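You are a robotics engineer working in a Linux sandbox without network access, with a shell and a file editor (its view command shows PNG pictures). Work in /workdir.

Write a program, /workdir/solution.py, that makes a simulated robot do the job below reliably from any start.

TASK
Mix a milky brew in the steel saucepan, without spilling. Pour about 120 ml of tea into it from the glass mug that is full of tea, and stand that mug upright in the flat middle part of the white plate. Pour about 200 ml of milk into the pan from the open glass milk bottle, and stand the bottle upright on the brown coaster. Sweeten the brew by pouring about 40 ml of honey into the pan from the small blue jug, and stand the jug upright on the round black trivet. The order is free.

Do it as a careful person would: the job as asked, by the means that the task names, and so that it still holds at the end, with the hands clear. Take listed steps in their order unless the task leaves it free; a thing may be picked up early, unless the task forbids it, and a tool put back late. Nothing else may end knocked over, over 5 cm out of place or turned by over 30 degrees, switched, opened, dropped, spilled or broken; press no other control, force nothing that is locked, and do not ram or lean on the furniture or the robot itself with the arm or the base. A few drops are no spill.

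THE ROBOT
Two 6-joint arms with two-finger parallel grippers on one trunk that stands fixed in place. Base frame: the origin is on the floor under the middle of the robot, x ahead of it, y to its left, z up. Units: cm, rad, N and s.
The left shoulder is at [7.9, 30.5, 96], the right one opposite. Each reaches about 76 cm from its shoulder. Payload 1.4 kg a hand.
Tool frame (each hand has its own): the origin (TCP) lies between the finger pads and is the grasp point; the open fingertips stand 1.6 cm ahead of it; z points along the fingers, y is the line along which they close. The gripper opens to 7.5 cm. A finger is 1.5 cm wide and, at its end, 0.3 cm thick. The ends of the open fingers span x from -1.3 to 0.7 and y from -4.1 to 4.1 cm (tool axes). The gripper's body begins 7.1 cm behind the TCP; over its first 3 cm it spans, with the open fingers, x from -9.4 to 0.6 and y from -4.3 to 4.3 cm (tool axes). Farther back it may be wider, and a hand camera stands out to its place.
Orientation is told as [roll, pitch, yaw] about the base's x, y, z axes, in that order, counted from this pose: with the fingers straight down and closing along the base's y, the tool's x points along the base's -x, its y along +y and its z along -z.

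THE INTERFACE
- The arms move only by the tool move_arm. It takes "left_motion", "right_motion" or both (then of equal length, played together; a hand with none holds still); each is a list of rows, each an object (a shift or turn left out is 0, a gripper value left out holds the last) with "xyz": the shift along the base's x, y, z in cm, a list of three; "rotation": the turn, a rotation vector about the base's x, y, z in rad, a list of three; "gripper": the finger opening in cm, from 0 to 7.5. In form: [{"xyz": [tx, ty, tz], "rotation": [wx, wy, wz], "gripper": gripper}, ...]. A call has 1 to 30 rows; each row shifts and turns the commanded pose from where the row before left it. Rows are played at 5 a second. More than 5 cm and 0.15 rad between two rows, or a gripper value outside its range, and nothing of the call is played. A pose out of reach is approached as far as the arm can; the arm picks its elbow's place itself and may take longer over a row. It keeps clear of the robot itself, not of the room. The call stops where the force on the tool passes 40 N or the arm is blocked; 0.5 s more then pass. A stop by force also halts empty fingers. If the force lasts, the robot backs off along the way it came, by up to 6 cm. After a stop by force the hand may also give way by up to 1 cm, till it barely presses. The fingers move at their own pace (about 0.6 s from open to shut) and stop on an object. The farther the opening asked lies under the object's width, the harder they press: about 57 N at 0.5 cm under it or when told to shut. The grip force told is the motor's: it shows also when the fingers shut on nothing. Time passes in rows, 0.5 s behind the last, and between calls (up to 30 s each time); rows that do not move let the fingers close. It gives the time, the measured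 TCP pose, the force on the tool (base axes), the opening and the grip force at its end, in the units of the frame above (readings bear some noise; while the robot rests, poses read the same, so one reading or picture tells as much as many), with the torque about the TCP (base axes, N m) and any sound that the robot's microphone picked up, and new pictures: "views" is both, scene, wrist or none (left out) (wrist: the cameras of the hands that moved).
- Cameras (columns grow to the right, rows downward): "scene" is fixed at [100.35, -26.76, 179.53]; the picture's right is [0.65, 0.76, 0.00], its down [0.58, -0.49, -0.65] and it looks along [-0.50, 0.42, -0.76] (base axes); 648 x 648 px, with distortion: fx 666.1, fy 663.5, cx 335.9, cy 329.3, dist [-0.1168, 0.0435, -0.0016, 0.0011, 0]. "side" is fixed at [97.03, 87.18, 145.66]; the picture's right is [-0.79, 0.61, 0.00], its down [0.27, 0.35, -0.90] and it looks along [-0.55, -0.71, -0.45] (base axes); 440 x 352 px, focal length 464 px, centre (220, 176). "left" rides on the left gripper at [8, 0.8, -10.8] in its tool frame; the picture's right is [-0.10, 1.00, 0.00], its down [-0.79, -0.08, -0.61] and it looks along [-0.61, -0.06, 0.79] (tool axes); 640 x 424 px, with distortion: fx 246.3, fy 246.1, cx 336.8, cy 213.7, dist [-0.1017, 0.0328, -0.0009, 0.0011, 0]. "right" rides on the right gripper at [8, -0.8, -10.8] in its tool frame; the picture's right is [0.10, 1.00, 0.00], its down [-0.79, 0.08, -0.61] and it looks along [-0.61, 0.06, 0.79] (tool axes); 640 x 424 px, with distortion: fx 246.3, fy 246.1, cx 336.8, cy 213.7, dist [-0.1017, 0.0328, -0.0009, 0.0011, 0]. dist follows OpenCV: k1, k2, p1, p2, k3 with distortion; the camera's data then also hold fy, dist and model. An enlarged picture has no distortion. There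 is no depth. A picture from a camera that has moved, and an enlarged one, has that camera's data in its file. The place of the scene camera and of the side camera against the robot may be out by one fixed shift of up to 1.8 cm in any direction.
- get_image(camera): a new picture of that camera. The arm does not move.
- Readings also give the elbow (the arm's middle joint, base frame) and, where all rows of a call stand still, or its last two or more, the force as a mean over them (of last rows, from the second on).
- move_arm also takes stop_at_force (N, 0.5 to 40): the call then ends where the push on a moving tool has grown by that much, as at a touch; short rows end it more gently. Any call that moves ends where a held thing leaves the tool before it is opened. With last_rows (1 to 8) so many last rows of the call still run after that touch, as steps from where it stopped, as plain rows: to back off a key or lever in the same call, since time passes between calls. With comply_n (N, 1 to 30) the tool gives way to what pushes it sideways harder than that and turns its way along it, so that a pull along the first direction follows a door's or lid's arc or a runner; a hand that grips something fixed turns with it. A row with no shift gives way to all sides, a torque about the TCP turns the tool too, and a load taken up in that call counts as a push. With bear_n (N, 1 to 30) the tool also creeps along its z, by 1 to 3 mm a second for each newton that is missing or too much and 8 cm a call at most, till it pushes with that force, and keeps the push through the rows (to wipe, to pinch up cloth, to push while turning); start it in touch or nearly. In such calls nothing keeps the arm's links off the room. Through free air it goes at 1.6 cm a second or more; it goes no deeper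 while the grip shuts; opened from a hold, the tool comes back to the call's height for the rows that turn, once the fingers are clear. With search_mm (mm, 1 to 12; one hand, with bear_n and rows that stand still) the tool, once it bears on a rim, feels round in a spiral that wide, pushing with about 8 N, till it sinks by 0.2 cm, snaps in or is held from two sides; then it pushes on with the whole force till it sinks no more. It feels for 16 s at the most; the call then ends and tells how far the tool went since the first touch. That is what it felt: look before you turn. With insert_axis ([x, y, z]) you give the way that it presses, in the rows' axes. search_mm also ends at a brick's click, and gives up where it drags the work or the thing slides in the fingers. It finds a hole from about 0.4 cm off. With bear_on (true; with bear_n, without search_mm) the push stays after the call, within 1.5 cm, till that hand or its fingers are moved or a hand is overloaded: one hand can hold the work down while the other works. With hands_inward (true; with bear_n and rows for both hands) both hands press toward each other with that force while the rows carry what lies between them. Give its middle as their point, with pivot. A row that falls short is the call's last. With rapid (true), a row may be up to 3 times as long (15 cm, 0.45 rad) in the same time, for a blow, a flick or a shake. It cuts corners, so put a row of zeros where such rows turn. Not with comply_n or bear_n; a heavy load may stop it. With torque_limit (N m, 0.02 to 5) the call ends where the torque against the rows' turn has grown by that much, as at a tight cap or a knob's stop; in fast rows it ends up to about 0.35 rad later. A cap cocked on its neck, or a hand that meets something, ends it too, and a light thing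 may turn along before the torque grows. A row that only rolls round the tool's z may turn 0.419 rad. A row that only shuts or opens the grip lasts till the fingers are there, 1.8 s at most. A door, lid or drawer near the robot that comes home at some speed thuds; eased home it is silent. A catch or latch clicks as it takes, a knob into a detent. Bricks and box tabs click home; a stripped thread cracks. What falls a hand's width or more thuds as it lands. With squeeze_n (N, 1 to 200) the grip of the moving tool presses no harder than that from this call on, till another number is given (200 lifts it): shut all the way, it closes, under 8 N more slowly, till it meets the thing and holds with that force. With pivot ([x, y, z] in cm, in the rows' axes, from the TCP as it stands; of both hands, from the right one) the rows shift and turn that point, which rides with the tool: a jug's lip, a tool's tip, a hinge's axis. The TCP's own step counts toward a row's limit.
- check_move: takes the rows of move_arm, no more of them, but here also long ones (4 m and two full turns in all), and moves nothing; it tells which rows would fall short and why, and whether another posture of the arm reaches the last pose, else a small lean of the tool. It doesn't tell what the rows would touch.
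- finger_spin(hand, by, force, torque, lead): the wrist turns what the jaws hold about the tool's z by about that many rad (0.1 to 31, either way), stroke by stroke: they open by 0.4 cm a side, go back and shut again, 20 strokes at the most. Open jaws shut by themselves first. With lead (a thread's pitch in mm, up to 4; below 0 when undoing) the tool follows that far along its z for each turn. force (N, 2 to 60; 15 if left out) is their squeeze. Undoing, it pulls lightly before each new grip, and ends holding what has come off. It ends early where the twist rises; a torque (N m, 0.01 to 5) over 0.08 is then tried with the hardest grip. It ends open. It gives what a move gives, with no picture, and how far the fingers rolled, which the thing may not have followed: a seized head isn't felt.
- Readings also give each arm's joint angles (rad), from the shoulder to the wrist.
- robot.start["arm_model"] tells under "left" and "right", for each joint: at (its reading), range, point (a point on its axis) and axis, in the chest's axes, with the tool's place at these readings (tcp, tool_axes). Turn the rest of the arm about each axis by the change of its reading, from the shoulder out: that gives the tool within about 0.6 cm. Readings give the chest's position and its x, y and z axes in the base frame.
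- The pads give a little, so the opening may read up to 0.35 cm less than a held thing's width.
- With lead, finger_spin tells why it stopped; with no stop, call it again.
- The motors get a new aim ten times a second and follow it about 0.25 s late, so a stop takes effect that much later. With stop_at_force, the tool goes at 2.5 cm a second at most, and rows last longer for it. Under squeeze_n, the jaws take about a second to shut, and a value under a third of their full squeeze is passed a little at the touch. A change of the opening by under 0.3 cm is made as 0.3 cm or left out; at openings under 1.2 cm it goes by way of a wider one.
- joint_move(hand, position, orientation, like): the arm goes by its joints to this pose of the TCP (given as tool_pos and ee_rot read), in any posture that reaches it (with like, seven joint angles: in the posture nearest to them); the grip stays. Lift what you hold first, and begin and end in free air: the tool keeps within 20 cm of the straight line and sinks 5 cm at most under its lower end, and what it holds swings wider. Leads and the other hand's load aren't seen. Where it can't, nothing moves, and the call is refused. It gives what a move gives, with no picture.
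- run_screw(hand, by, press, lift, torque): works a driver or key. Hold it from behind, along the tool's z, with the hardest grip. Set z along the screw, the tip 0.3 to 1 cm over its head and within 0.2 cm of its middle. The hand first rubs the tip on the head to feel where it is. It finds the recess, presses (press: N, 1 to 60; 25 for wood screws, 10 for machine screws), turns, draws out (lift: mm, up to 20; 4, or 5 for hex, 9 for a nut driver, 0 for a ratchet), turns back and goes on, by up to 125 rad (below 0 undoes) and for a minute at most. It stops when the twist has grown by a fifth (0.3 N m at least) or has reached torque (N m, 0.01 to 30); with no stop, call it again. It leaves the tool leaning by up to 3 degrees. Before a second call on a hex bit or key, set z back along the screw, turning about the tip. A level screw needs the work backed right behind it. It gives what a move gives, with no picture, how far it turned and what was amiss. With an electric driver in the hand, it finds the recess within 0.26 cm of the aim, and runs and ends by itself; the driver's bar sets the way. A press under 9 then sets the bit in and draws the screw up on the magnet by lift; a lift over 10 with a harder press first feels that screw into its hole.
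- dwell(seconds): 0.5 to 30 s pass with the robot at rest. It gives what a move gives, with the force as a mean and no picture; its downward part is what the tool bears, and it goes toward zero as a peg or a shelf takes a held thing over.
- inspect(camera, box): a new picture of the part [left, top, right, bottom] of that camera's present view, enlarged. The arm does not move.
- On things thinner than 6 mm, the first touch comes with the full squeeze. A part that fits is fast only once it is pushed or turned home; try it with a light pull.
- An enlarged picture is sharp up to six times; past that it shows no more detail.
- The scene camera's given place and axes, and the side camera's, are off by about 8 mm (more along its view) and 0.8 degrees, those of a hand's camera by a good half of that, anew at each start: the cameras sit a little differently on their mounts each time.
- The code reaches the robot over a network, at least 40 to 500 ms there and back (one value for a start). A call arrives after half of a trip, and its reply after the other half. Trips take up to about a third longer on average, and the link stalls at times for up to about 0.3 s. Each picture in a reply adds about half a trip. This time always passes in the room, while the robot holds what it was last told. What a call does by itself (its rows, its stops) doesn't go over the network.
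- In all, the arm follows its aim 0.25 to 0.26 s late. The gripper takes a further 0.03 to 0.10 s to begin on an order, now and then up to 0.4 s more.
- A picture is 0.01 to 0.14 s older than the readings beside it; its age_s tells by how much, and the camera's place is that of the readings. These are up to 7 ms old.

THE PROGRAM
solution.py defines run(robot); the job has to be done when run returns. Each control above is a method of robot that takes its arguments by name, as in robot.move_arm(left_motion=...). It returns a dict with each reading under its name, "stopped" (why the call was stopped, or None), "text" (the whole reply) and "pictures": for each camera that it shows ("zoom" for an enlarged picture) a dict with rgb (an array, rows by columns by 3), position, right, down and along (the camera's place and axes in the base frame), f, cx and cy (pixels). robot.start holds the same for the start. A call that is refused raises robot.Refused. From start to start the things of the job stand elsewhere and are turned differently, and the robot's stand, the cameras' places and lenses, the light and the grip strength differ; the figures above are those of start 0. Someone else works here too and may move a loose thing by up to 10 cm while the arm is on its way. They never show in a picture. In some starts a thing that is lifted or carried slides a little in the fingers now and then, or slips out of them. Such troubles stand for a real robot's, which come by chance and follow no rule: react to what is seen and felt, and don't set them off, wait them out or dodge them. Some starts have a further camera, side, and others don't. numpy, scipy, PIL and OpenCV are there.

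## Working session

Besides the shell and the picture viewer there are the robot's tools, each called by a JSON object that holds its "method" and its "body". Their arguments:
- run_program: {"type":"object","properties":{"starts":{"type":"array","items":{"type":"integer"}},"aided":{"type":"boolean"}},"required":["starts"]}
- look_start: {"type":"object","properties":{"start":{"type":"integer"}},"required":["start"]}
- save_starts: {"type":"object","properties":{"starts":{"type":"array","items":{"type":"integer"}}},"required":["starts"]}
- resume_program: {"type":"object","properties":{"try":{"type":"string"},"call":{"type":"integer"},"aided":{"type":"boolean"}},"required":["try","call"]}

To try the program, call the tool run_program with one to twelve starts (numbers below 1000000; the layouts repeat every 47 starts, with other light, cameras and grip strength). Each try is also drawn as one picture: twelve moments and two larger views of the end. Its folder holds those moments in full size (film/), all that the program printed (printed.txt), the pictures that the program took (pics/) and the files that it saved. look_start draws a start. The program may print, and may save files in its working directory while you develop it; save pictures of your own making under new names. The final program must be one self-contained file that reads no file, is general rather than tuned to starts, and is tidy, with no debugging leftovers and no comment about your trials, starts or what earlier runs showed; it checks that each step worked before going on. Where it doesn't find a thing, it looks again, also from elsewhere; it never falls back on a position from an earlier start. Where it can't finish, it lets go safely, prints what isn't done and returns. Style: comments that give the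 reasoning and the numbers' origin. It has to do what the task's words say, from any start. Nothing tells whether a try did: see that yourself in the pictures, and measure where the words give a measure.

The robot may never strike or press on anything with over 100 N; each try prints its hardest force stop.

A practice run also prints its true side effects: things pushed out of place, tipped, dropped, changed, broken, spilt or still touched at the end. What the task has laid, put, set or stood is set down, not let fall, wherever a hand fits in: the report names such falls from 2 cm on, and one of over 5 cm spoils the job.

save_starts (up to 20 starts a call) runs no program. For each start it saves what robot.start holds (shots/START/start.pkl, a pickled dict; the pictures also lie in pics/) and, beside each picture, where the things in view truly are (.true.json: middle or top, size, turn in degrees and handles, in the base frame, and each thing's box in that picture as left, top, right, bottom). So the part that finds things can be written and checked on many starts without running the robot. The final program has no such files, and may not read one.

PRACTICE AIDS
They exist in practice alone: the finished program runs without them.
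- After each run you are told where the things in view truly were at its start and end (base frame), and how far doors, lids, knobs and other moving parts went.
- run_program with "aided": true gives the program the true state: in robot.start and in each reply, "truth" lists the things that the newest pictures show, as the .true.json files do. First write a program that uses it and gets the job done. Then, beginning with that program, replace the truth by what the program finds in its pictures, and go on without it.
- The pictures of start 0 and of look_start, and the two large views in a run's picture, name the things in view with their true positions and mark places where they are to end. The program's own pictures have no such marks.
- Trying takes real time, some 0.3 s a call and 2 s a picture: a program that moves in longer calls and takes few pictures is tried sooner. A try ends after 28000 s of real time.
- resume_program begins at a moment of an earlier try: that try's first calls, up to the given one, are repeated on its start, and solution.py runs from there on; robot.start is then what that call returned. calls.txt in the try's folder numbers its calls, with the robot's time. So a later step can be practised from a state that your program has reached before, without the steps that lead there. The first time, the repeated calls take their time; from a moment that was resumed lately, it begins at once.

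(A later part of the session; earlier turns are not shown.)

```bash
cd /workdir/src; cat c_shapes.py d_vision.py
```

```text
# ---------------------------------------------------------------- the things' shapes

def circle(z, radius, count):
    return heading((np.arange(count) + 0.5) * 2 * np.pi / count) * radius + z * UP


def in_mm(length):
    return np.clip(10 * length + 0.5, 0, 399).astype(int)


class Shape:
    """A body of revolution about z, with its origin under its foot and its handle or front toward x.

    wall:   (z, radius) up the outside.
    rings:  edges that run round it, as (z, radius, roundness, part). The edge is the outline of a
            torus with that minor radius: its outer one, or its inner one if the value is negative.
            `part` tells whether "all" of it shows or only the "near" or "far" half.
    handle: (radius, z) along the handle's middle; `girth` is its half thickness and half width.
    spout:  how far the rim is drawn out opposite the handle, and over what angle.
    labels: (azimuth, half the angle it spans, bottom, top) of each paper label, and of the white field in one.
    inside: (z, radius) up the cavity.
    patch:  (z, radius) of circles that lie in its plainly coloured part.
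    colour: that part's usual colour and how much it varies, as View.colour tells it.
    """

    def __init__(self, wall, rings, patch, colour, glass=False, flat=False,
                 handle=None, girth=None, spout=None, labels=(), inside=None):
        self.wall, self.rings, self.glass, self.flat = spline(wall, 40), rings, glass, flat
        self.patch, self.colour = np.vstack([circle(z, r, 7) for z, r in patch]), np.array(colour)
        self.handle = None if handle is None else spline(handle, 20)
        self.girth, self.spout, self.labels = girth, spout, labels
        self.inside = None if inside is None else spline(inside, 60)
        self.height = max([self.wall[-1, 0]] + [z + abs(round_) for z, _, round_, _ in rings])
        self.width = self.wall[:, 1].max()
        self.centre = 0.36 * self.height * UP  # of gravity, about half full
        self.balls = self._surface_balls()
        self._to_body, self._to_handle = self._distance_tables()

    def radius(self, z):
        return np.interp(z, *self.wall.T)

    def _distance_tables(self):
        """Signed distance to the body, and distance to the handle's middle, over (radius, z) in mm."""
        r, z = np.mgrid[:400, :400] / 10
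        solid, off_handle = (r <= self.radius(z)) & (z <= self.height), np.ones(r.shape, bool)
        if self.handle is not None:
            off_handle[tuple((10 * spline(self.handle, 200)).round().astype(int).T)] = False
        return (distance_transform_edt(~solid) - distance_transform_edt(solid)) / 10, distance_transform_edt(off_handle) / 10

    def handle_gap(self, points):
        """Distance of points (in the shape's frame) from the handle."""
        if self.handle is None:
            return np.full(points.shape[:-1], np.inf)
        (thick, wide), (x, y, z) = self.girth, np.moveaxis(points, -1, 0)
        aside = np.maximum(np.abs(y) - (wide - thick), 0)
        return np.sqrt(self._to_handle[in_mm(x), in_mm(z)] ** 2 + np.minimum(x, 0) ** 2 + aside ** 2) - thick

    def body_gap(self, points):
        return self._to_body[in_mm(np.hypot(points[..., 0], points[..., 1])), in_mm(points[..., 2])]

    def _surface_balls(self):
        """Points of the surface, about 2 cm apart, in the form of hand_balls."""
        heights = np.linspace(0, self.height, int(self.height / 2) + 2)
        points = np.vstack([circle(z, self.radius(z), int(3 * self.radius(z))) for z in heights])
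        balls = np.c_[points, np.zeros(len(points))]
        if self.handle is not None:
            balls = np.vstack([balls, [(r, 0, z, self.girth[1]) for r, z in self.handle[1::2]]])
        return balls

    def outline(self, eye, body=True, details=True):
        """Points and tangents of the edges seen from `eye`, all in the shape's frame.
        The details are the edges that tell how it is turned."""
        parts = []
        if body:
            parts += ([] if self.flat else self._sides(eye)) + [self._ring(eye, *ring) for ring in self.rings]
        if details:
            parts += [self._label(eye, *label) for label in self.labels]
        if details and self.handle is not None:
            middle = np.insert(self.handle, 1, 0, axis=1)
            along = unit(np.gradient(middle, axis=0))
            across = unit(np.cross(along, middle - eye))
            half = np.hypot(self.girth[0] * np.hypot(across[:, 0], across[:, 2]), self.girth[1] * across[:, 1])
            parts += [(middle + side * half[:, None] * across, along) for side in (-1, 1)]
        points, tangents = (np.vstack(column) for column in zip(*parts))
        seen = np.ones(len(points), bool)
        if not self.flat:
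            rays = points[:, None] + unit(eye - points)[:, None] * np.arange(0.5, 20, 0.5)[:, None]
            hidden = ((self.body_gap(rays) < -0.25) & (rays[..., 2] > 0)).any(1)
            from_above = (points[:, 2] > self.height - 0.6) & (eye[2] > self.height)
            seen = ~hidden | from_above | (self.glass & (points[:, 2] > self.height - 2.5))
        self.last_groups = np.concatenate([np.full(len(a), i) for i, (a, b) in enumerate(parts)])[seen]  # DEV
        return points[seen], unit(tangents[seen])

    def _sides(self, eye):
        """The two lines along which sight grazes the wall."""
        # As many points as keep them about as far apart in the picture as those of the rings.
        length = np.ptp(self.wall[:, 0]) * np.hypot(*eye[:2]) / np.linalg.norm(eye - self.height / 2 * UP)
        z = np.linspace(*self.wall[[0, -1], 0], int(9 * length / self.width) + 2)
        r, slope = self.radius(z), (self.radius(z + 0.1) - self.radius(z - 0.1)) / 0.2
        cosine = (r + slope * (eye[2] - z)) / np.hypot(*eye[:2])
        z, r, slope, cosine = (column[np.abs(cosine) < 0.97] for column in (z, r, slope, cosine))
        parts = []
        for side in (-1, 1):
            out = heading(azimuth_of(eye) + side * np.arccos(cosine))
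            points = out * r[:, None] + z[:, None] * UP
            plain = (z < self.height - 2.3) | (out[:, 0] > -0.6) | (self.spout is None)
            parts.append((points[plain], np.cross(out - slope[:, None] * UP, points - eye)[plain]))
        return parts

    def _ring(self, eye, z, r, roundness, part):
        points = circle(z, r, int(56 * r / self.width))
        if self.spout and z > self.height / 2:
            points[:, :2] *= 1 + self.spout_bulge(azimuth_of(points))[:, None] / r
        along = np.roll(points, -1, 0) - np.roll(points, 1, 0)
        across = unit(np.cross(along, eye - points)) * np.sign(eye[2] - z)
        near = points[:, :2] @ eye[:2] > r * r
        shown = {"all": near | True, "near": near, "far": ~near}[part]
        return (points + roundness * across)[shown], along[shown]

    def _label(self, eye, middle, half, bottom, top):
        angles = middle + np.linspace(-half, half, 17)
        edge = np.vstack([grid(angles, [bottom, top], [0]), grid(angles[[0, -1]], np.linspace(bottom, top, 7), [1])])
        out = heading(edge[:, 0])
        points = out * self.radius(edge[:, 1:2]) + edge[:, 1:2] * UP
        near = (out * unit(eye - points)).sum(1) > 0.2
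        return points[near], np.where(edge[:, 2:], UP, np.cross(UP, out))[near]

    def label_borders(self, inset):
        """Points just inside the borders of the two paper labels, and their fellows just outside."""
        sides = [[], []]
        for (middle, half, bottom, top), outward in itertools.product(self.labels[:2], (0, 1)):
            # The blue line at the bottom of the back label is 0.15 cm high.
            out, low = (inset, inset) if outward else (-inset, -min(inset, 0.08))
            sides[outward] += [grid(middle + np.linspace(-1, 1, 13) * (half - 0.1), [bottom - low, top + out], [0]),
                               grid(middle + np.array([-1, 1]) * (half + out / self.width), np.linspace(bottom + 0.4, top - 0.4, 6), [0])]
        places = np.array([np.vstack(side) for side in sides])
        return heading(places[..., 0]) * self.width + places[..., 1:2] * UP

    def labelled(self, azimuths, heights, margin):
        """Whether those places of the wall lie under a label, or within `margin` cm of one."""
        covered = np.zeros(np.broadcast_shapes(np.shape(azimuths), np.shape(heights)), bool)
        for middle, half, _, top in self.labels:
            covered |= (np.abs(wrap(azimuths - middle)) < half + margin / self.width) & (heights < top + margin)
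        return covered

    def volume(self, level):
        """What the cavity holds up to that level, ml."""
        z, r = self.inside.T
        return np.interp(level, z, cumulative_trapezoid(np.pi * r ** 2, z, initial=0))

    def retained(self, tilts):
        """What stays in it at those tilts: in each slice, the part of the circle that lies below
        the highest point that the liquid has to pass on its way out."""
        (z, r), tilts = self.inside.T, np.asarray(tilts)[..., None]
        floor = z * np.cos(tilts) - r * np.sin(tilts)
        weir = np.maximum.accumulate(floor[..., ::-1], -1)[..., ::-1]
        edge = np.clip((z * np.cos(tilts) - weir) / (r * np.sin(tilts)), -1, 1)
        return np.trapezoid(r ** 2 * (np.arccos(edge) - edge * np.sqrt(1 - edge ** 2)), z)

    def lip(self, azimuth):
        """The point of the rim that way."""
        z, r = self.inside[-1]
        return heading(azimuth) * (r + self.spout_bulge(azimuth)) + z * UP

    def spout_bulge(self, azimuth):
        out, angle = self.spout or (0, 1)
        return out * np.exp(-(wrap(azimuth - np.pi) / angle) ** 2)


SHAPES = {
    "mug": Shape(
        wall=[(0.3, 3.2), (3, 3.18), (5, 3.22), (8, 3.42), (10, 3.68), (11.9, 4.0)],
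        rings=[(11.95, 3.86, 0.14, "all"), (0.3, 2.9, 0.3, "near"), (0.6, 3.05, 0.0, "near")], glass=True,
        patch=[(2, 1.8), (4, 1.8), (6, 1.8)], colour=[(-0.65, 0.07, -0.02), (0.25, 0.14, 0.05)],
        handle=[(3.9, 9.4), (5.4, 9.45), (6.0, 9.0), (5.8, 7.3), (4.95, 5.5), (3.5, 4.7)], girth=(0.4, 0.6),
        inside=[(0.6, 2.9), (3, 2.92), (5, 2.96), (8, 3.16), (10, 3.42), (12.1, 3.75)]),
    "bottle": Shape(
        wall=[(0.8, 3.6), (8, 3.6), (10.1, 3.38), (13.2, 2.62), (16.3, 1.88), (18.6, 1.85)],
        rings=[(18.6, 1.65, 0.2, "all"), (17.1, 1.9, 0.12, "near"), (0.7, 2.9, 0.7, "near")],
        labels=[(0.0, 75 * DEG, 1.22, 8.0), (np.pi, 63 * DEG, 1.53, 6.91), (np.pi, 55 * DEG, 1.68, 6.33)],
        glass=True, patch=[(9.0, 1.2), (9.7, 2.0)], colour=[(0.42, -0.15, 0.04), (0.2, 0.09, 0.04)],
        inside=[(0.6, 3.0), (1.2, 3.35), (8, 3.35), (10.1, 3.13), (13.2, 2.37), (16.3, 1.6), (18.8, 1.5)]),
    "jug": Shape(
        wall=[(0.4, 2.8), (1.5, 3.3), (3.4, 3.75), (5.5, 3.42), (7.75, 2.98), (9.7, 3.08)],
        rings=[(9.8, 2.92, 0.17, "all"), (0.4, 2.35, 0.4, "near")], spout=(0.85, 0.42),
        patch=[(1.5, 2.2), (3, 2.8), (5, 2.2)], colour=[(-0.55, -0.62, -0.08), (0.45, 0.17, 0.06)],
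        handle=[(3.3, 8.25), (4.6, 8.7), (6.2, 8.1), (7.08, 6.4), (6.5, 4.5), (5.2, 3.1), (4, 2.6)], girth=(0.43, 0.62),
        inside=[(0.5, 2.5), (1.5, 2.97), (3.4, 3.42), (5.5, 3.1), (7.75, 2.66), (10, 2.78)]),
    "pan": Shape(
        wall=[(1.0, 8.2), (2, 8.5), (4, 8.65), (8.2, 8.8)], rings=[(8.6, 9.33, 0.07, "all"), (8.3, 9.0, -0.3, "all")],
        patch=[(8, 4), (8, 7)], colour=[(-0.25, -0.16, 0.02), (0.5, 0.09, 0.04)],
        handle=[(9.3, 7.5), (13.3, 8.7), (16, 9.6), (20, 10.6), (27, 11.5)], girth=(0.85, 1.2)),
    "plate": Shape(
        wall=[(0, 6), (1.7, 10)], rings=[(1.75, 9.85, 0.15, "all")], flat=True,
        patch=[(1.2, 6), (1.5, 8.5)], colour=[(0.29, -0.08, -0.01), (0.14, 0.07, 0.04)]),
    "coaster": Shape(
        wall=[(0, 5), (0.6, 5)], rings=[(0.5, 4.9, 0.1, "far"), (0.1, 4.9, 0.1, "near")], flat=True,
        patch=[(0.6, 2.5), (0.6, 4)], colour=[(-0.06, 0.33, 0.07), (0.25, 0.09, 0.04)]),
    "trivet": Shape(
        wall=[(0, 8.5), (1.8, 8.5)], rings=[(1.4, 8.1, 0.4, "all")], flat=True,
        patch=[(1.7, 5), (1.7, 6.5), (1.7, 7.7)], colour=[(-0.42, -0.12, -0.01), (0.22, 0.08, 0.04)]),
}


class Grip(NamedTuple):
    """A way to grip a vessel across its axis."""
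    height: float
    short: float    # how far the grasp point stays short of the axis
    pitches: tuple  # of the fingers below the level, degrees
    handles: tuple  # angles from the fingers' direction round to the vessel's handle, degrees
    ways: tuple     # (back, up) from where the open hand may come, and to where it may leave
    pours: tuple = ()  # angles from the fingers' direction round to the lip; empty if it can't pour
    width: float = 6.5   # of what lies between the pads
    loose: float = 5.6   # an opening under this tells that the vessel has slid too far to go on
    amiss: tuple = ()    # (from, to, forward, up): fingers that shut to such an opening should be moved so
    drop: float = 0.0    # the way in ends with so many cm straight down
    tells: tuple = ((0, -9, 0),)  # (opening, short, height): the least `short` and `height` that an opening goes with

    def mended(self, hold, opening):
        """The vessel's pose in the tool frame, slid as far as the opening tells that it must have."""
        tool, (openings, shorts, heights) = hold.inverse(), np.transpose(self.tells)
        back = -unit(tool.R[:, 2] * [1, 1, 0])
        lack = np.interp(opening, openings, shorts) - tool.p @ back, np.interp(opening, openings, heights) - tool.p[2]
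        return tool.shifted(np.maximum(lack, 0) @ [back, UP]).inverse()


class Job(NamedTuple):
    liquid: str
    millilitres: float
    mat: str
    seat: float      # height at which the vessel stands on its mat
    leeway: float    # how far from the mat's middle it may be put
    empty: float     # the vessel's own weight, N
    density: float   # N per ml
    usual: float     # about how much it holds at first, ml
    dry: float       # up to this tilt nothing runs out of it, degrees
    steepest: float  # the largest tilt that the pour may need, degrees
    throw: float     # how far the stream may have arced beyond the lip when it passes the pan's rim
    grips: tuple

    def weight(self, volume=None):
        return self.empty + self.density * (self.usual if volume is None else volume)


# Mug and bottle pour to the side of the fingers: the wrist rolls, which costs no reach, and the
# weight bears on the pads instead of twisting between them.
SIDEWAYS = (90, -90, 72, -72, 58, -58)
JOBS = {
    # The jug's handle is in the way of such a grip. It is taken from above with its spout toward the
    # hand's camera, which then looks into it, and pours by raising the fingers. So steep a hand
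    # doesn't reach far, so the jug is taken anew by a flat grip on its neck for the trivet.
    "jug": Job("honey", 40, "trivet", 1.8, 4.5, 2.2, 0.0139, 112, 50, 97, 0.5, (
        Grip(8.9, 0.85, (80, 74), (0, 12, -12), ((1.0, 5.5), (7.0, 2.0)), (180,), 6.1, amiss=(6.17, 7.0, 0.0, 0.45)),
        Grip(8.5, 0.0, (70, 55), (0, 30, -30, 180, 150, -150), ((2.5, 6.0),)),
< truncated lines 255-404 >
...ad` is how far the pose may be wrong (three shifts, three turns).
    Gives the pose and the share of its visible outline that lies on edges."""
    middle = np.array([0, 0, shape.height / 2])
    stiffness, moved = 1 / (np.array(spread, float) + 1e-5) ** 2, np.zeros(6)
    scale = view.scale(pose.carry(middle)[0])
    for width in np.geomspace(reach * scale / 2, min(reach * scale / 2, max(0.05 * scale, 1.25)), 7):
        points, tangents = seen_outline(view, shape, pose)
        seen = view.sees(points)
        if seen.sum() < max(10, 0.2 * len(seen)):
            return pose, 0.0
        points, centre = points[seen], pose.carry(middle)[0]
        pixels, normals = view.normals(points, tangents[seen])
        slopes = np.stack([((view.project(points + 0.01 * e) - pixels) * normals).sum(1) / 0.01 for e in np.eye(3)], -1)
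        slopes = np.hstack([slopes, np.cross(points - centre, slopes)])
        blur = float(np.clip(width / 3, 0.75, 3))
        offsets = np.arange(-3 * width, 3 * width + 1e-6, max(0.6 * blur, width / 8))
        profile, step = view.edge_profile(pixels, normals, offsets, blur), np.zeros(6)
        # Each point is drawn to the mean of the edges near it, the harder the more distinct they are.
        for narrowing in np.linspace(1, 0.58, 8):
            window = np.exp(-0.5 * ((offsets - (slopes @ step)[:, None]) / (width * narrowing)) ** 2)
            mass = (profile * window).sum(1)
            aims = (profile * window) @ offsets / (mass + 1e-9)
            weights = mass / (mass + 0.15 * window.sum(1) + 1e-9) / (2 * width ** 2)
            step = np.linalg.solve(slopes.T @ (weights[:, None] * slopes) + np.diag(stiffness),
                                   slopes.T @ (weights * aims) - stiffness * moved)
        moved += step
        R = turn(step[3:]) @ pose.R
        pose = Pose(centre + step[:3] - R @ middle, R)
    return pose, float(np.mean([np.interp(at, offsets, row) for at, row in zip(slopes @ step, profile)]))


def peaks(shifts, scores, count, apart):
    """Indices of the best scores, no two of them closer than `apart`."""
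    scores, found = scores.copy(), []
    while len(found) < count and np.isfinite(scores.max()):
        found.append(scores.argmax())
        scores[np.linalg.norm(shifts - shifts[found[-1]], axis=1) < apart] = -np.inf
    return found


def likeness(view, shape, points):
    """How well (0 to 1) the colour at each point suits the shape."""
    usual, spread = shape.colour
    off = (((view.colour(points, 1.5) - usual) / spread) ** 2).sum(-1)
    return view.frames(view.project(points)) / (1 + (off / 4) ** 2)


def on_edges(view, shape, pose, details=True):
    """How well (up to 1) the outline lies on edges; 0 if too little of it shows."""
    points, tangents = seen_outline(view, shape, pose, details=details)
    seen = view.sees(points)
    return float(match(view, points[seen], tangents[seen], np.zeros((1, 3)), 0.06)[0]) if seen.mean() > 0.25 else 0.0


def judge(view, shape, pose):
    """How sure it is that the thing is there: outline (up to 1) and colour (up to 0.4)."""
    patch = pose.carry(shape.patch)
    plain = view.sees(patch)
    return on_edges(view, shape, pose, not shape.glass) + 0.4 * (likeness(view, shape, patch[plain]).mean() if plain.any() else 0.5)


def shown(view, shape, pose):
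    """The share of the thing's outline that nothing hides."""
    return view.sees(seen_outline(view, shape, pose)[0]).mean()


def label_scores(view, shape, pose, turns):
    """How well the blue of the labels is where it should be with the bottle turned by each of `turns`.
    The front label has blue in every column; the back one is white with a blue border."""
    angles = np.arange(0, 2 * np.pi, 2 * DEG)
    points = pose.carry(heading(angles) * shape.width + np.linspace(2.6, 5.4, 8)[:, None, None] * UP)
    seen = view.sees(points) & ((heading(angles) @ pose.R.T * unit(view.eye - points)).sum(-1) > 0.25)
    blue = np.clip((-0.55 - np.sort(view.colour(points)[..., 1], axis=0)[1]) / 0.15, -1, 1) * seen.mean(0)
    expected = np.interp(np.abs(wrap(angles - turns[:, None])) / DEG, [72, 78, 114, 120, 122, 128], [1, -1, -1, 1, 1, -1])
    return expected @ blue / 75


def turn_scores(view, shape, pose, turns):
    """How well the handle lies on edges with the thing turned by each of `turns` about its axis."""
    if shape.labels:
        return label_scores(view, shape, pose, turns)
    scores = np.zeros(len(turns))
    core = np.array([(0, 0, z, shape.radius(z)) for z in np.arange(2, shape.height - 1)])
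    for i, angle in enumerate(turns):
        turned = pose @ upright(np.zeros(3), angle)
        points, tangents = seen_outline(view, shape, turned, body=False)
        seen = view.sees(points)
        if shape.glass:  # before the glass itself, its streaks would pass for a handle
            seen &= sight_gap(view.eye, view.eye + 2 * (points - view.eye), placed(core, pose)) > 0.1
        if seen.any():
            scores[i] = match(view, points[seen], tangents[seen], np.zeros((1, 3)), 0.15)[0] * seen.sum() / 40
        if not shape.glass:
            scores[i] += 0.4 * likeness(view, shape, turned.carry(np.insert(shape.handle[5:15], 1, 0, axis=1))).mean()
    return scores


def all_round(shape):
    """Turns about the axis that move the thing's outermost point by 0.3 cm each."""
    return np.arange(0, 2 * np.pi, 0.3 / np.hypot(*shape.balls[:, :2].T).max())


def faced(view, shape, pose):
    """The pose turned about its axis so that its details are where the picture has them."""
    if shape.flat:
        return pose
    turns = all_round(shape)
    return pose @ upright(np.zeros(3), turns[turn_scores(view, shape, pose, turns).argmax()])


def candidates(view, shape, tiles, shifts, slack, count, others=None):
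    """The likeliest poses of the thing, best first. Each of the poses `tiles` is tried at all
    `shifts`, which must be small enough to leave the outline much the same.
    Places that one of the things `others` takes up are left out."""
    places, scores, axes = [], [], []
    for tile in tiles:
        patch = tile.carry(shape.patch)
        # Some of the patch may be hidden, so its better half counts.
        colours = np.sort(likeness(view, shape, patch + shifts[:, None]))[:, len(patch) // 2:].mean(-1)
        likely = colours >= 0.4 * colours.max() + 1e-3
        for name, pose in (others or {}).items():
            likely &= np.linalg.norm((tile.p + shifts - pose.p)[:, :2], axis=1) > SHAPES[name].width + shape.width - 3
        if likely.any():
            points, tangents = seen_outline(view, shape, tile, details=False)
            seen = view.sees(points) | (len(tiles) > 1)
            if seen.any():
                scores.append(match(view, points[seen], tangents[seen], shifts[likely], slack) + 0.3 * colours[likely])
                places.append(tile.p + shifts[likely])
                axes += [tile.R] * likely.sum()
    if not places:
        return []
    places, scores = np.vstack(places), np.concatenate(scores)
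    return [Pose(places[i], axes[i]) for i in peaks(places, scores, count, 4 * slack)]


def locate(view, shape, guess, across, tilt=0.07, others=None, roam=0.0, turned=False):
    """Finds the thing near a guess that is up to `across` cm and about `tilt` rad off. It may also
    have been moved `roam` cm over the worktop, or `turned`. Gives its pose and judge's verdict."""
    sight = middle_of(shape, guess) - view.eye
    distance, along = np.linalg.norm(sight), unit(sight)
    side = unit(np.cross(along, view.camera.R[:, 1]))
    across = max(across, 3.0 * (roam > 0))
    step = max(0.15, across / 10)
    shifts = grid(span(across, step), span(across, step), span(min(across, 0.1 * distance), 0.05 * distance))
    shifts = shifts @ np.array([side, np.cross(along, side), along])
    tiles = [guess.shifted(by) for by in grid(span(roam, 5), span(roam, 5), [0]) if np.hypot(*by[:2]) < roam + 3]
    best = guess, 0.0
    for pose in candidates(view, shape, tiles, shifts, 0.8 * step, 3 + 2 * (roam > 0), others):
        pose = faced(view, shape, pose) if turned else pose
        pose, _ = fit(view, shape, pose, [min(across, 1.0)] * 3 + [tilt, tilt, 0.15], 0.15 + 1.2 * step + 3 * tilt)
        best = max(best, (pose, judge(view, shape, pose)), key=lambda pair: pair[1])
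    return best


def follow(view, shape, guess, shifts, spread, details=True):
    """Finds the thing at one of small `shifts` from where it was; the least shift wins a tie."""
    points, tangents = seen_outline(view, shape, guess, details=details)
    seen = view.sees(points)
    if not seen.any():
        return guess, 0.0
    scores = match(view, points[seen], tangents[seen], shifts, 0.08) - 0.04 * np.linalg.norm(shifts, axis=1)
    pose, _ = fit(view, shape, guess.shifted(shifts[scores.argmax()]), spread, 0.2 + 4 * max(spread[3:5]))
    return pose, judge(view, shape, pose)


def by_labels(view, shape, guess, reach, turns, tilt):
    """Finds the bottle up to `reach` cm, `turns` rad about its axis and about `tilt` rad from a guess.
    Its glass is faint, so the borders of its labels count most: blue inside, and not blue outside."""
    pose = guess
    for step in np.geomspace(reach / 7, 0.05, 2 + (reach > 1)):
        along = unit(pose.p + 4.5 * pose.R[:, 2] - view.eye)  # to the labels' middle
        side = unit(np.cross(along, pose.R[:, 2]))
        shifts = grid(span(reach, step), span(reach, step), span(1.5 * reach, 3 * step)) @ np.array([side, np.cross(side, along), along])
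        tried = []
        for angle in span(turns, 1.3 * step / shape.width):
            turned = pose @ upright(np.zeros(3), angle)
            inner, outer = turned.carry(shape.label_borders(0.7 * step + 0.04))
            seen = view.sees(inner) & (((outer - turned.p) * [1, 1, 0] * unit(view.eye - outer)).sum(1) > 0.25 * shape.width)
            points, tangents = seen_outline(view, shape, turned, details=False)
            plain = view.sees(points) & (np.arange(len(points)) % 2 == 0)
            if seen.any() and plain.any():
                redder = view.colour(outer[seen] + shifts[:, None], 0.75) - view.colour(inner[seen] + shifts[:, None], 0.75)
                scores = np.tanh(redder[..., 1] / 0.3).sum(1) / (seen.sum() + 2) - 0.02 * np.linalg.norm(shifts, axis=1)
                scores += 0.7 * match(view, points[plain], tangents[plain], shifts, 0.8 * step)
                tried.append((scores.max(), turned.shifted(shifts[scores.argmax()])))
        if not tried:
            return guess, 0.0
        sure, pose = max(tried, key=lambda pair: pair[0])
        pose, _ = fit(view, shape, pose, [0.3] * 3 + [tilt, tilt, 0.05], 0.25 + step)
        reach, turns = 1.5 * step, 2 * step / shape.width
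    return pose, sure - 0.2  # so that it compares with judge's verdict


def plumb(view):
    """The turn that sets the camera level, or None if the picture doesn't tell that to 0.7 degrees.
    Most straight edges of a kitchen run along the base's axes."""
    grey = np.clip(70 * (view.tone(0.75).mean(-1) - 2.7), 0, 255).astype(np.uint8)
    found = cv2.createLineSegmentDetector(cv2.LSD_REFINE_NONE, 1.0, 0.6, 1.0).detect(grey)[0]
    if found is None:
        return None
    starts, ends = found.reshape(-1, 2, 2).swapaxes(0, 1)
    a, b, length = view.rays(starts), view.rays(ends), np.linalg.norm(ends - starts, axis=1)
    good = (length > 12) & (sight_gap(view.eye, view.eye + 30 * unit(a + b), view.screens) > 0.3)
    normals, middles, length = unit(np.cross(a, b))[good], unit(a + b)[good], length[good]
    errors = grid(span(8, 0.35), span(8, 0.35), span(2.5, 0.5)) * DEG
    axes = turn(errors)
    askew = ((normals @ axes) ** 2 / np.maximum(1 - (middles @ axes) ** 2, 0.05)).min(-1)
    # An edge's ends are good to a quarter pixel, and 25 pixels of edge count as one observation.
    evidence = np.exp(-0.5 * askew / ((0.3 * DEG) ** 2 + (0.25 / length) ** 2)) @ np.minimum(length, 80) / 25
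    evidence -= 0.5 * ((errors / DEG / [3.5, 3.5, 1]) ** 2).sum(1)
    weights = np.exp(evidence - evidence.max())
    mean = np.average(errors, 0, weights) * [1, 1, 0]
    return turn(-mean) if np.average(((errors - mean)[:, :2] ** 2).sum(1), 0, weights) < (0.7 * DEG) ** 2 else None


def middle_of(shape, pose):
    return pose.p + pose.R[..., 2] * shape.height / 2


def at_height(view, point, height):
    """The point slid along the line of sight to that height: a picture tells distance poorly."""
    return view.eye + (point - view.eye) * (height - view.eye[2]) / (point[2] - view.eye[2])


def stood(view, shape, pose, height):
    """The seen pose made upright and brought to the height that the thing stands at."""
    middle = at_height(view, middle_of(shape, pose), height + shape.height / 2)
    return upright(np.r_[middle[:2], height], azimuth_of(pose.R[:, 0]))


def resect(view, seen, things):
    """Where a hand's camera truly is among the things, from the directions in which it saw them.
    Gives the turn that mends its axes, and the shift from its given place to that among the things."""
    bearings = unit(np.array([middle_of(SHAPES[name], pose) - view.eye for name, pose in seen.items()]))
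    places = np.array([middle_of(SHAPES[name], things[name]) - view.eye for name in seen])

    def misfit(x):  # in units of what each may be off: bearings 0.4 deg, the hand 4 deg, the map 3 cm, height 0.5 cm
        off = (bearings @ turn(x[:3]).T - unit(places - x[3:])) / 0.007
        return np.r_[off.ravel(), x[:3] / 0.07, x[3:] / [3.0, 3.0, 0.5]]

    x = least_squares(misfit, np.zeros(6), loss="cauchy", f_scale=1.5, x_scale=[0.02] * 3 + [1] * 3).x
    return turn(x[:3]), x[3:]


def worktop_tone(view):
    """The median tone of the worktop, which is mostly bare."""
    points = grid(np.arange(42, 80, 2.0), np.arange(-40, 50, 2.0), [COUNTER])
    return np.median(sample(view.tone(1), view.project(points[view.sees(points)])), 0)


class Fingers:
    """The outline of the open fingers as their hand's camera sees it (tool frame)."""
    height = 0.0
    LOWER_EDGE = spline([(0.7, 3.98, 1.22), (0.7, 4.19, -0.08), (0.7, 4.55, -1.78), (0.7, 5.31, -3.58), (0.7, 6.0, -5.28)], 22)
    UPPER_EDGE = spline([(-0.68, 3.75, 1.22), (-1.83, 3.75, -0.08), (-2.79, 3.75, -1.38), (-3.57, 3.75, -2.58)], 14)

    def outline(self, eye):
        edges = [edge * [1, side, 1] for edge in (self.LOWER_EDGE, self.UPPER_EDGE) for side in (-1, 1)]
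        return np.vstack(edges), unit(np.vstack([np.gradient(edge, axis=0) for edge in edges]))


def mount_error(view, tool):
    """The correction (tool frame) that makes the hand's camera see the fingers where they are."""
    shifts = grid(*[span(1.5, 0.1)] * 3)
    scores = match(view, *seen_outline(view, Fingers(), tool), shifts, 0.08) - 0.02 * (shifts ** 2).sum(1)
    seen, _ = fit(view, Fingers(), tool.shifted(shifts[scores.argmax()]), [0.4] * 3 + [0.005] * 3, 0.15)
    return seen.inverse() @ tool
```

```bash
cd /workdir/src; sed -n 250,268p c_shapes.py; sed -n 1,140p d_vision.py; cat d_x.py
```

```text
    # hand's camera, which then looks into it, and pours by raising the fingers. So steep a hand
    # doesn't reach far, so the jug is taken anew by a flat grip on its neck for the trivet.
    "jug": Job("honey", 40, "trivet", 1.8, 4.5, 2.2, 0.0139, 112, 50, 97, 0.5, (
        Grip(8.9, 0.85, (80, 74), (0, 12, -12), ((1.0, 5.5), (7.0, 2.0)), (180,), 6.1, amiss=(6.17, 7.0, 0.0, 0.45)),
        Grip(8.5, 0.0, (70, 55), (0, 30, -30, 180, 150, -150), ((2.5, 6.0),)),
        Grip(8.4, 0.5, (10, 18, 26), (0, 25, -25, 180, 160, -160), ((9.0, 3.0), (7.0, 6.0), (3.0, 7.0))))),
    # The mug's rim is wider than the hand opens, so the hand passes under it, with the handle between
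    # the fingers or away from them. It stops short of the axis, or the handle would meet the palm.
    "mug": Job("tea", 120, "plate", 0.8, 0.0, 2.2, 0.0098, 205, 39, 80, 2.5, (
        Grip(6.0, 0.5, (26, 30), (180, 170, -170, 160, -160, 0, 20, -20, 40, -40), ((8.5, 2.0), (7.5, 0.5)), SIDEWAYS,
             6.9, 6.75, (6.0, 6.9, 0.25, 0.3), tells=((6.45, 1.5, 0), (7.05, 0.5, 0), (7.5, -0.3, 0))),)),
    # The bottle would slide and swing in a grip on its tapering shoulder, so it is held by its body, at
    # its centre of gravity. That is within 0.3 cm of the hand's opening: the fingers come down over the taper.
    "bottle": Job("milk", 200, "coaster", 0.6, 0.0, 3.8, 0.0101, 337, 39, 94, 2.5, (
        Grip(7.0, 0.3, (22, 26, 30), tuple(range(-170, 181, 10)), ((9.0, 3.0), (7.5, 1.0)), SIDEWAYS,
             6.9, 6.5, drop=3.8, tells=((5.0, -9, 13.7), (6.45, -9, 10.7), (6.7, -9, 9.2), (6.8, -9, 0))),)),
}


# ---------------------------------------------------------------- pictures

class View:
    """A picture with its camera. `mend` corrects the camera's given pose."""

    def __init__(self, picture, mend=None):
        axes = np.array([picture["right"], picture["down"], picture["along"]], float).T
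        self.camera = Pose(np.array(picture["position"], float), axes)
        if mend is not None:
            self.camera = mend @ self.camera
        self.eye = self.camera.p
        self.rgb = picture["rgb"]
        self.focal = np.array([picture["f"], picture.get("fy", picture["f"])])
        self.centre = np.array([picture["cx"], picture["cy"]]) - 0.5
        self.dist = picture.get("dist")
        self.size = np.array(self.rgb.shape[1::-1])
        self.screens = np.zeros((0, 4))  # balls (x, y, z, radius) that may hide things
        self.white = np.zeros(3)         # the tone that colours are counted from
        self._tones, self._edges = {}, {}

    def box_round(self, points):
        """The box, of the picture's own proportions and inside it, that holds the points."""
        pixels = self.project(points)
        low, high = np.maximum(pixels.min(0), 0), np.minimum(pixels.max(0), self.size)
        half = self.size * np.clip(((high - low) / self.size).max(), 1 / 6, 1) / 2  # sharp up to six times
        middle = np.clip((low + high) / 2, half, self.size - half)
        return [int(v) for v in np.r_[middle - half, middle + half]]

    def project(self, points):
        d = (points - self.eye) @ self.camera.R
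        xy = d[..., :2] / np.maximum(d[..., 2:], 1e-3)
        if self.dist is not None:
            k1, k2, p1, p2 = self.dist[:4]
            x, y = xy[..., 0], xy[..., 1]
            r2 = np.minimum(x * x + y * y, 4)
            gain = 1 + k1 * r2 + k2 * r2 * r2
            xy = np.stack([x * gain + 2 * p1 * x * y + p2 * (r2 + 2 * x * x),
                           y * gain + p1 * (r2 + 2 * y * y) + 2 * p2 * x * y], -1)
        return xy * self.focal + self.centre

    def rays(self, pixels):
        """The directions in which those pixels (n, 2) look."""
        xy = (pixels - self.centre) / self.focal
        if self.dist is not None:
            xy = cv2.undistortPoints(xy[:, None], np.eye(3), np.array(self.dist, float))[:, 0]
        return unit(np.c_[xy, np.ones(len(xy))]) @ self.camera.R.T

    def scale(self, point):
        """Pixels to the cm at that point."""
        return self.focal[0] / max((point - self.eye) @ self.camera.R[:, 2], 1)

    def frames(self, pixels):
        return ((pixels > 2) & (pixels < self.size - 3)).all(-1)

    def sees(self, points):
        return self.frames(self.project(points)) & (sight_gap(self.eye, points, self.screens) > 0)

    def tone(self, blur):
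        """The smoothed picture in log units, where shade and colour cast are mere offsets."""
        blur = round(blur * 4) / 4
        if blur not in self._tones:
            self._tones[blur] = cv2.GaussianBlur(np.log(self.rgb.astype(np.float32) + 15), (0, 0), blur)
        return self._tones[blur]

    def colour(self, points, blur=1.0):
        """Brightness, redness (against blue) and greenness at the points, counted from `white`."""
        tone = sample(self.tone(blur), self.project(points)) - self.white
        return tone @ np.array([[1 / 3, 1, -0.5], [1 / 3, 0, 1], [1 / 3, -1, -0.5]])

    def edges(self, blur):
        """Per pixel (cos, sin) of twice the edge normal's angle, times the edge's distinctness.
        Summed along an outline, edges that follow it add up and clutter cancels."""
        blur = round(blur * 2) / 2
        if blur not in self._edges:
            fine = max(0.75, blur / 2)
            gy, gx = (fine * slope for slope in np.gradient(self.tone(fine), axis=(0, 1)))
            xx, yy, xy = (gx * gx).sum(-1), (gy * gy).sum(-1), (gx * gy).sum(-1)
            field = np.dstack([xx - yy, 2 * xy]) / (xx + yy + FAINT ** 2)[..., None]
            self._edges[blur] = cv2.GaussianBlur(field, (0, 0), max(0.5, 0.7 * blur))
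        return self._edges[blur]

    def normals(self, points, tangents):
        """The pixels of an outline, and its normals there."""
        pixels = self.project(points)
        along = unit(self.project(points + 0.02 * tangents) - pixels)
        return pixels, along[..., ::-1] * [1, -1]

    def edge_profile(self, pixels, normals, offsets, blur):
        """How distinct (0 to 1) an edge is at each offset along each normal."""
        step = offsets[1] - offsets[0]
        across = np.r_[offsets[0] - step, offsets, offsets[-1] + step][:, None] * normals[:, None, None]
        along = np.array([-2, 0, 2])[:, None, None] * blur * (normals[:, ::-1] * [-1, 1])[:, None, None]
        grid = pixels[:, None, None] + along + across
        tone = sample(self.tone(blur), grid).mean(1)
        slope = np.linalg.norm(tone[:, 2:] - tone[:, :-2], axis=-1) / (2 * step) * blur
        return slope ** 2 / (slope ** 2 + FAINT ** 2) * self.frames(grid[:, 1, 1:-1])


FAINT = 0.045  # slope of the tone (per blur width) that counts as half an edge; grain stays below it


def sample(image, pixels):
    flat = pixels.reshape(-1, 2).astype(np.float32)
    padded = np.resize(flat, (len(flat) // 1024 + 1, 1024, 2))
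    values = cv2.remap(image, padded, None, cv2.INTER_LINEAR, borderMode=cv2.BORDER_REPLICATE)
    return values.reshape(-1, image.shape[2])[:len(flat)].reshape(pixels.shape[:-1] + image.shape[2:])


def sight_gap(eye, points, balls):
    """By how much the lines of sight to the points miss the balls (..., n, 4)."""
    rays, to_balls = points - eye, balls[..., :3] - eye
    length = np.linalg.norm(rays, axis=-1, keepdims=True)
    along = (rays / length) @ np.swapaxes(to_balls, -1, -2)
    nearest = np.clip(along, 0, length)
    miss = np.sqrt(np.maximum((to_balls ** 2).sum(-1)[..., None, :] - 2 * along * nearest + nearest ** 2, 0))
    return (miss - balls[..., None, :, 3]).min(-1, initial=99.0)


def seen_outline(view, shape, pose, **parts):
    """The shape's outline as the view would show it, in the base frame."""
    points, tangents = shape.outline((view.eye - pose.p) @ pose.R, **parts)
    return pose.carry(points), tangents @ pose.R.T


def match(view, points, tangents, shifts, slack):
    """How well the outline follows edges at each shift, allowing it to be `slack` cm off."""
    _, normals = view.normals(points, tangents)
    double = np.c_[normals[:, 0] ** 2 - normals[:, 1] ** 2, 2 * normals[:, 0] * normals[:, 1]]
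    pixels = view.project(points + shifts[:, None])
    field = sample(view.edges(np.clip(slack * view.scale(points.mean(0)), 1, 10)), pixels)
    return ((field * double).sum(-1) * view.frames(pixels)).mean(-1)


def fit(view, shape, pose, spread, reach):
    """Draws the shape's outline onto the picture's edges, from at most `reach` cm off.
    `spread` is how far the pose may be wrong (three shifts, three turns).
    Gives the pose and the share of its visible outline that lies on edges."""
    middle = np.array([0, 0, shape.height / 2])
    stiffness, moved = 1 / (np.array(spread, float) + 1e-5) ** 2, np.zeros(6)
    scale = view.scale(pose.carry(middle)[0])


# ---------------------------------------------------------------- gauging

def slid_down(view, shape, pose):
    """How far below `pose` the held mug has slid. Clear glass takes on whatever is behind it,
    so only the edges of its thick foot count, and no slide is likeliest."""
    points, tangents = shape.outline((view.eye - pose.p) @ pose.R)
    foot = (points[:, 2] < 1.4) & (np.abs(tangents[:, 2]) < 0.5)
    if not foot.any():
        return 0.0
    drops = np.arange(-0.9, 2.0, 0.03)
    scores = match(view, pose.carry(points[foot]), tangents[foot] @ pose.R.T, -drops[:, None] * pose.R[:, 2], 0.05)
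    best = (scores - 0.08 * np.minimum(np.abs(drops) / 0.3, 1) - 0.03 * np.abs(drops)).argmax()
    slid_down.dev = scores[best], np.where(np.abs(drops - drops[best]) > 0.25, scores, -1).max()  # DEV
    return float(drops[best]) if scores[best] > 0.15 else 0.0


def swung(view, shape, tool, hold):
    """The hold of the jug, which may have slid, and swung about the line between the pads.
    It changes only if the outline then fits well, and clearly better."""
    shifts, tried = grid(span(0.8, 0.1), [0], span(0.8, 0.1)) @ tool.R.T, []
    for angle in span(24 * DEG, 2 * DEG):
        guess = tool @ Pose(np.zeros(3), turn([0, 1, 0], angle)) @ hold
        points, tangents = seen_outline(view, shape, guess)
        seen = view.sees(points)
        if seen.any():
            scores = match(view, points[seen], tangents[seen], shifts, 0.08) - 0.04 * np.linalg.norm(shifts, axis=1)
            tried.append((scores.max() - 0.1 * abs(angle) - min(0.7 * abs(angle), 0.05), guess.shifted(shifts[scores.argmax()])))
    if not tried:
        return hold
    found, _ = fit(view, shape, max(tried, key=lambda pair: pair[0])[1], [0.2] * 3 + [0.02, 0.02, 0.04], 0.3)
    now, before = on_edges(view, shape, found), on_edges(view, shape, tool @ hold)
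    swung.dev = now, before  # DEV
    return tool.inverse() @ found if now > max(before + 0.06, 0.5) else hold


def amber_area(view, pose):
    """How much (square cm) of the jug's spout shows honey: a band, under 1 cm high, that is
    redder than both the jug's dark inside above it and its blue wall below."""
    step = 0.05
    points = grid(np.arange(-4.9, -2.0, step), span(1.4, step), [SHAPES["jug"].height - 0.1])
    above, here, below = (view.colour(pose.carry(points + [x, 0, 0]), 0.75)[:, 1] for x in (0.8, 0, -0.8))
    return float(np.clip((here - np.maximum(above, below) - 0.25) / 0.2, 0, 1).sum() * step ** 2)


def liquid_volume(view, shape, pose, expected, doubt):
    """What an upright glass vessel holds, by the edge that its level draws on the near wall."""
    levels = np.arange(1.5, 11.8, 0.03)
    azimuths = azimuth_of((view.eye - pose.p) @ pose.R) + span(57 * DEG, 3 * DEG)
    outward = heading(azimuths) * (shape.radius(levels) - 0.22)[:, None, None]  # the glass is about that thick
    heights = levels[:, None] - outward @ pose.R[2] / pose.R[2, 2]  # the level stays level if the vessel leans
    points = pose.carry(outward + heights[..., None] * UP)
    bare = ~shape.labelled(azimuths, heights, 0.3) & view.frames(view.project(points))
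    step = view.colour(points - 0.12 * pose.R[:, 2]) - view.colour(points + 0.12 * pose.R[:, 2])
    if shape.labels:
        # Milk hides all behind it, so in each column its level is the lowest edge. Above 7.5 cm the
        # hand's shadow has edges too; there it is enough that the milk is smooth just below.
        edge = np.tanh((step ** 2).sum(-1) / 0.1 ** 2) * bare
        below = np.maximum(np.maximum.accumulate(edge * (levels < 7.5)[:, None]), 0.7 * edge)
        strength = edge - np.vstack([0 * below[:10], below[:-10]])
    else:  # tea takes the blue out of whatever is behind it, and leaves the red
        strength = 0.6 * np.tanh(step @ [-1, 1 / 2, 1 / 3] / 0.15) + 0.4 * np.tanh(step[..., 1] / 0.1)
    scores, volumes = (strength * bare).sum(1) / (bare.sum(1) + 3), shape.volume(levels)
    best = (scores - 0.05 * np.minimum(((volumes - expected) / doubt) ** 2, 8)).argmax()
    liquid_volume.dev = scores[best], np.where(np.abs(levels - levels[best]) > 0.4, scores, -1).max()  # DEV
    return float(volumes[best]) if scores[best] > 0.2 else None
```

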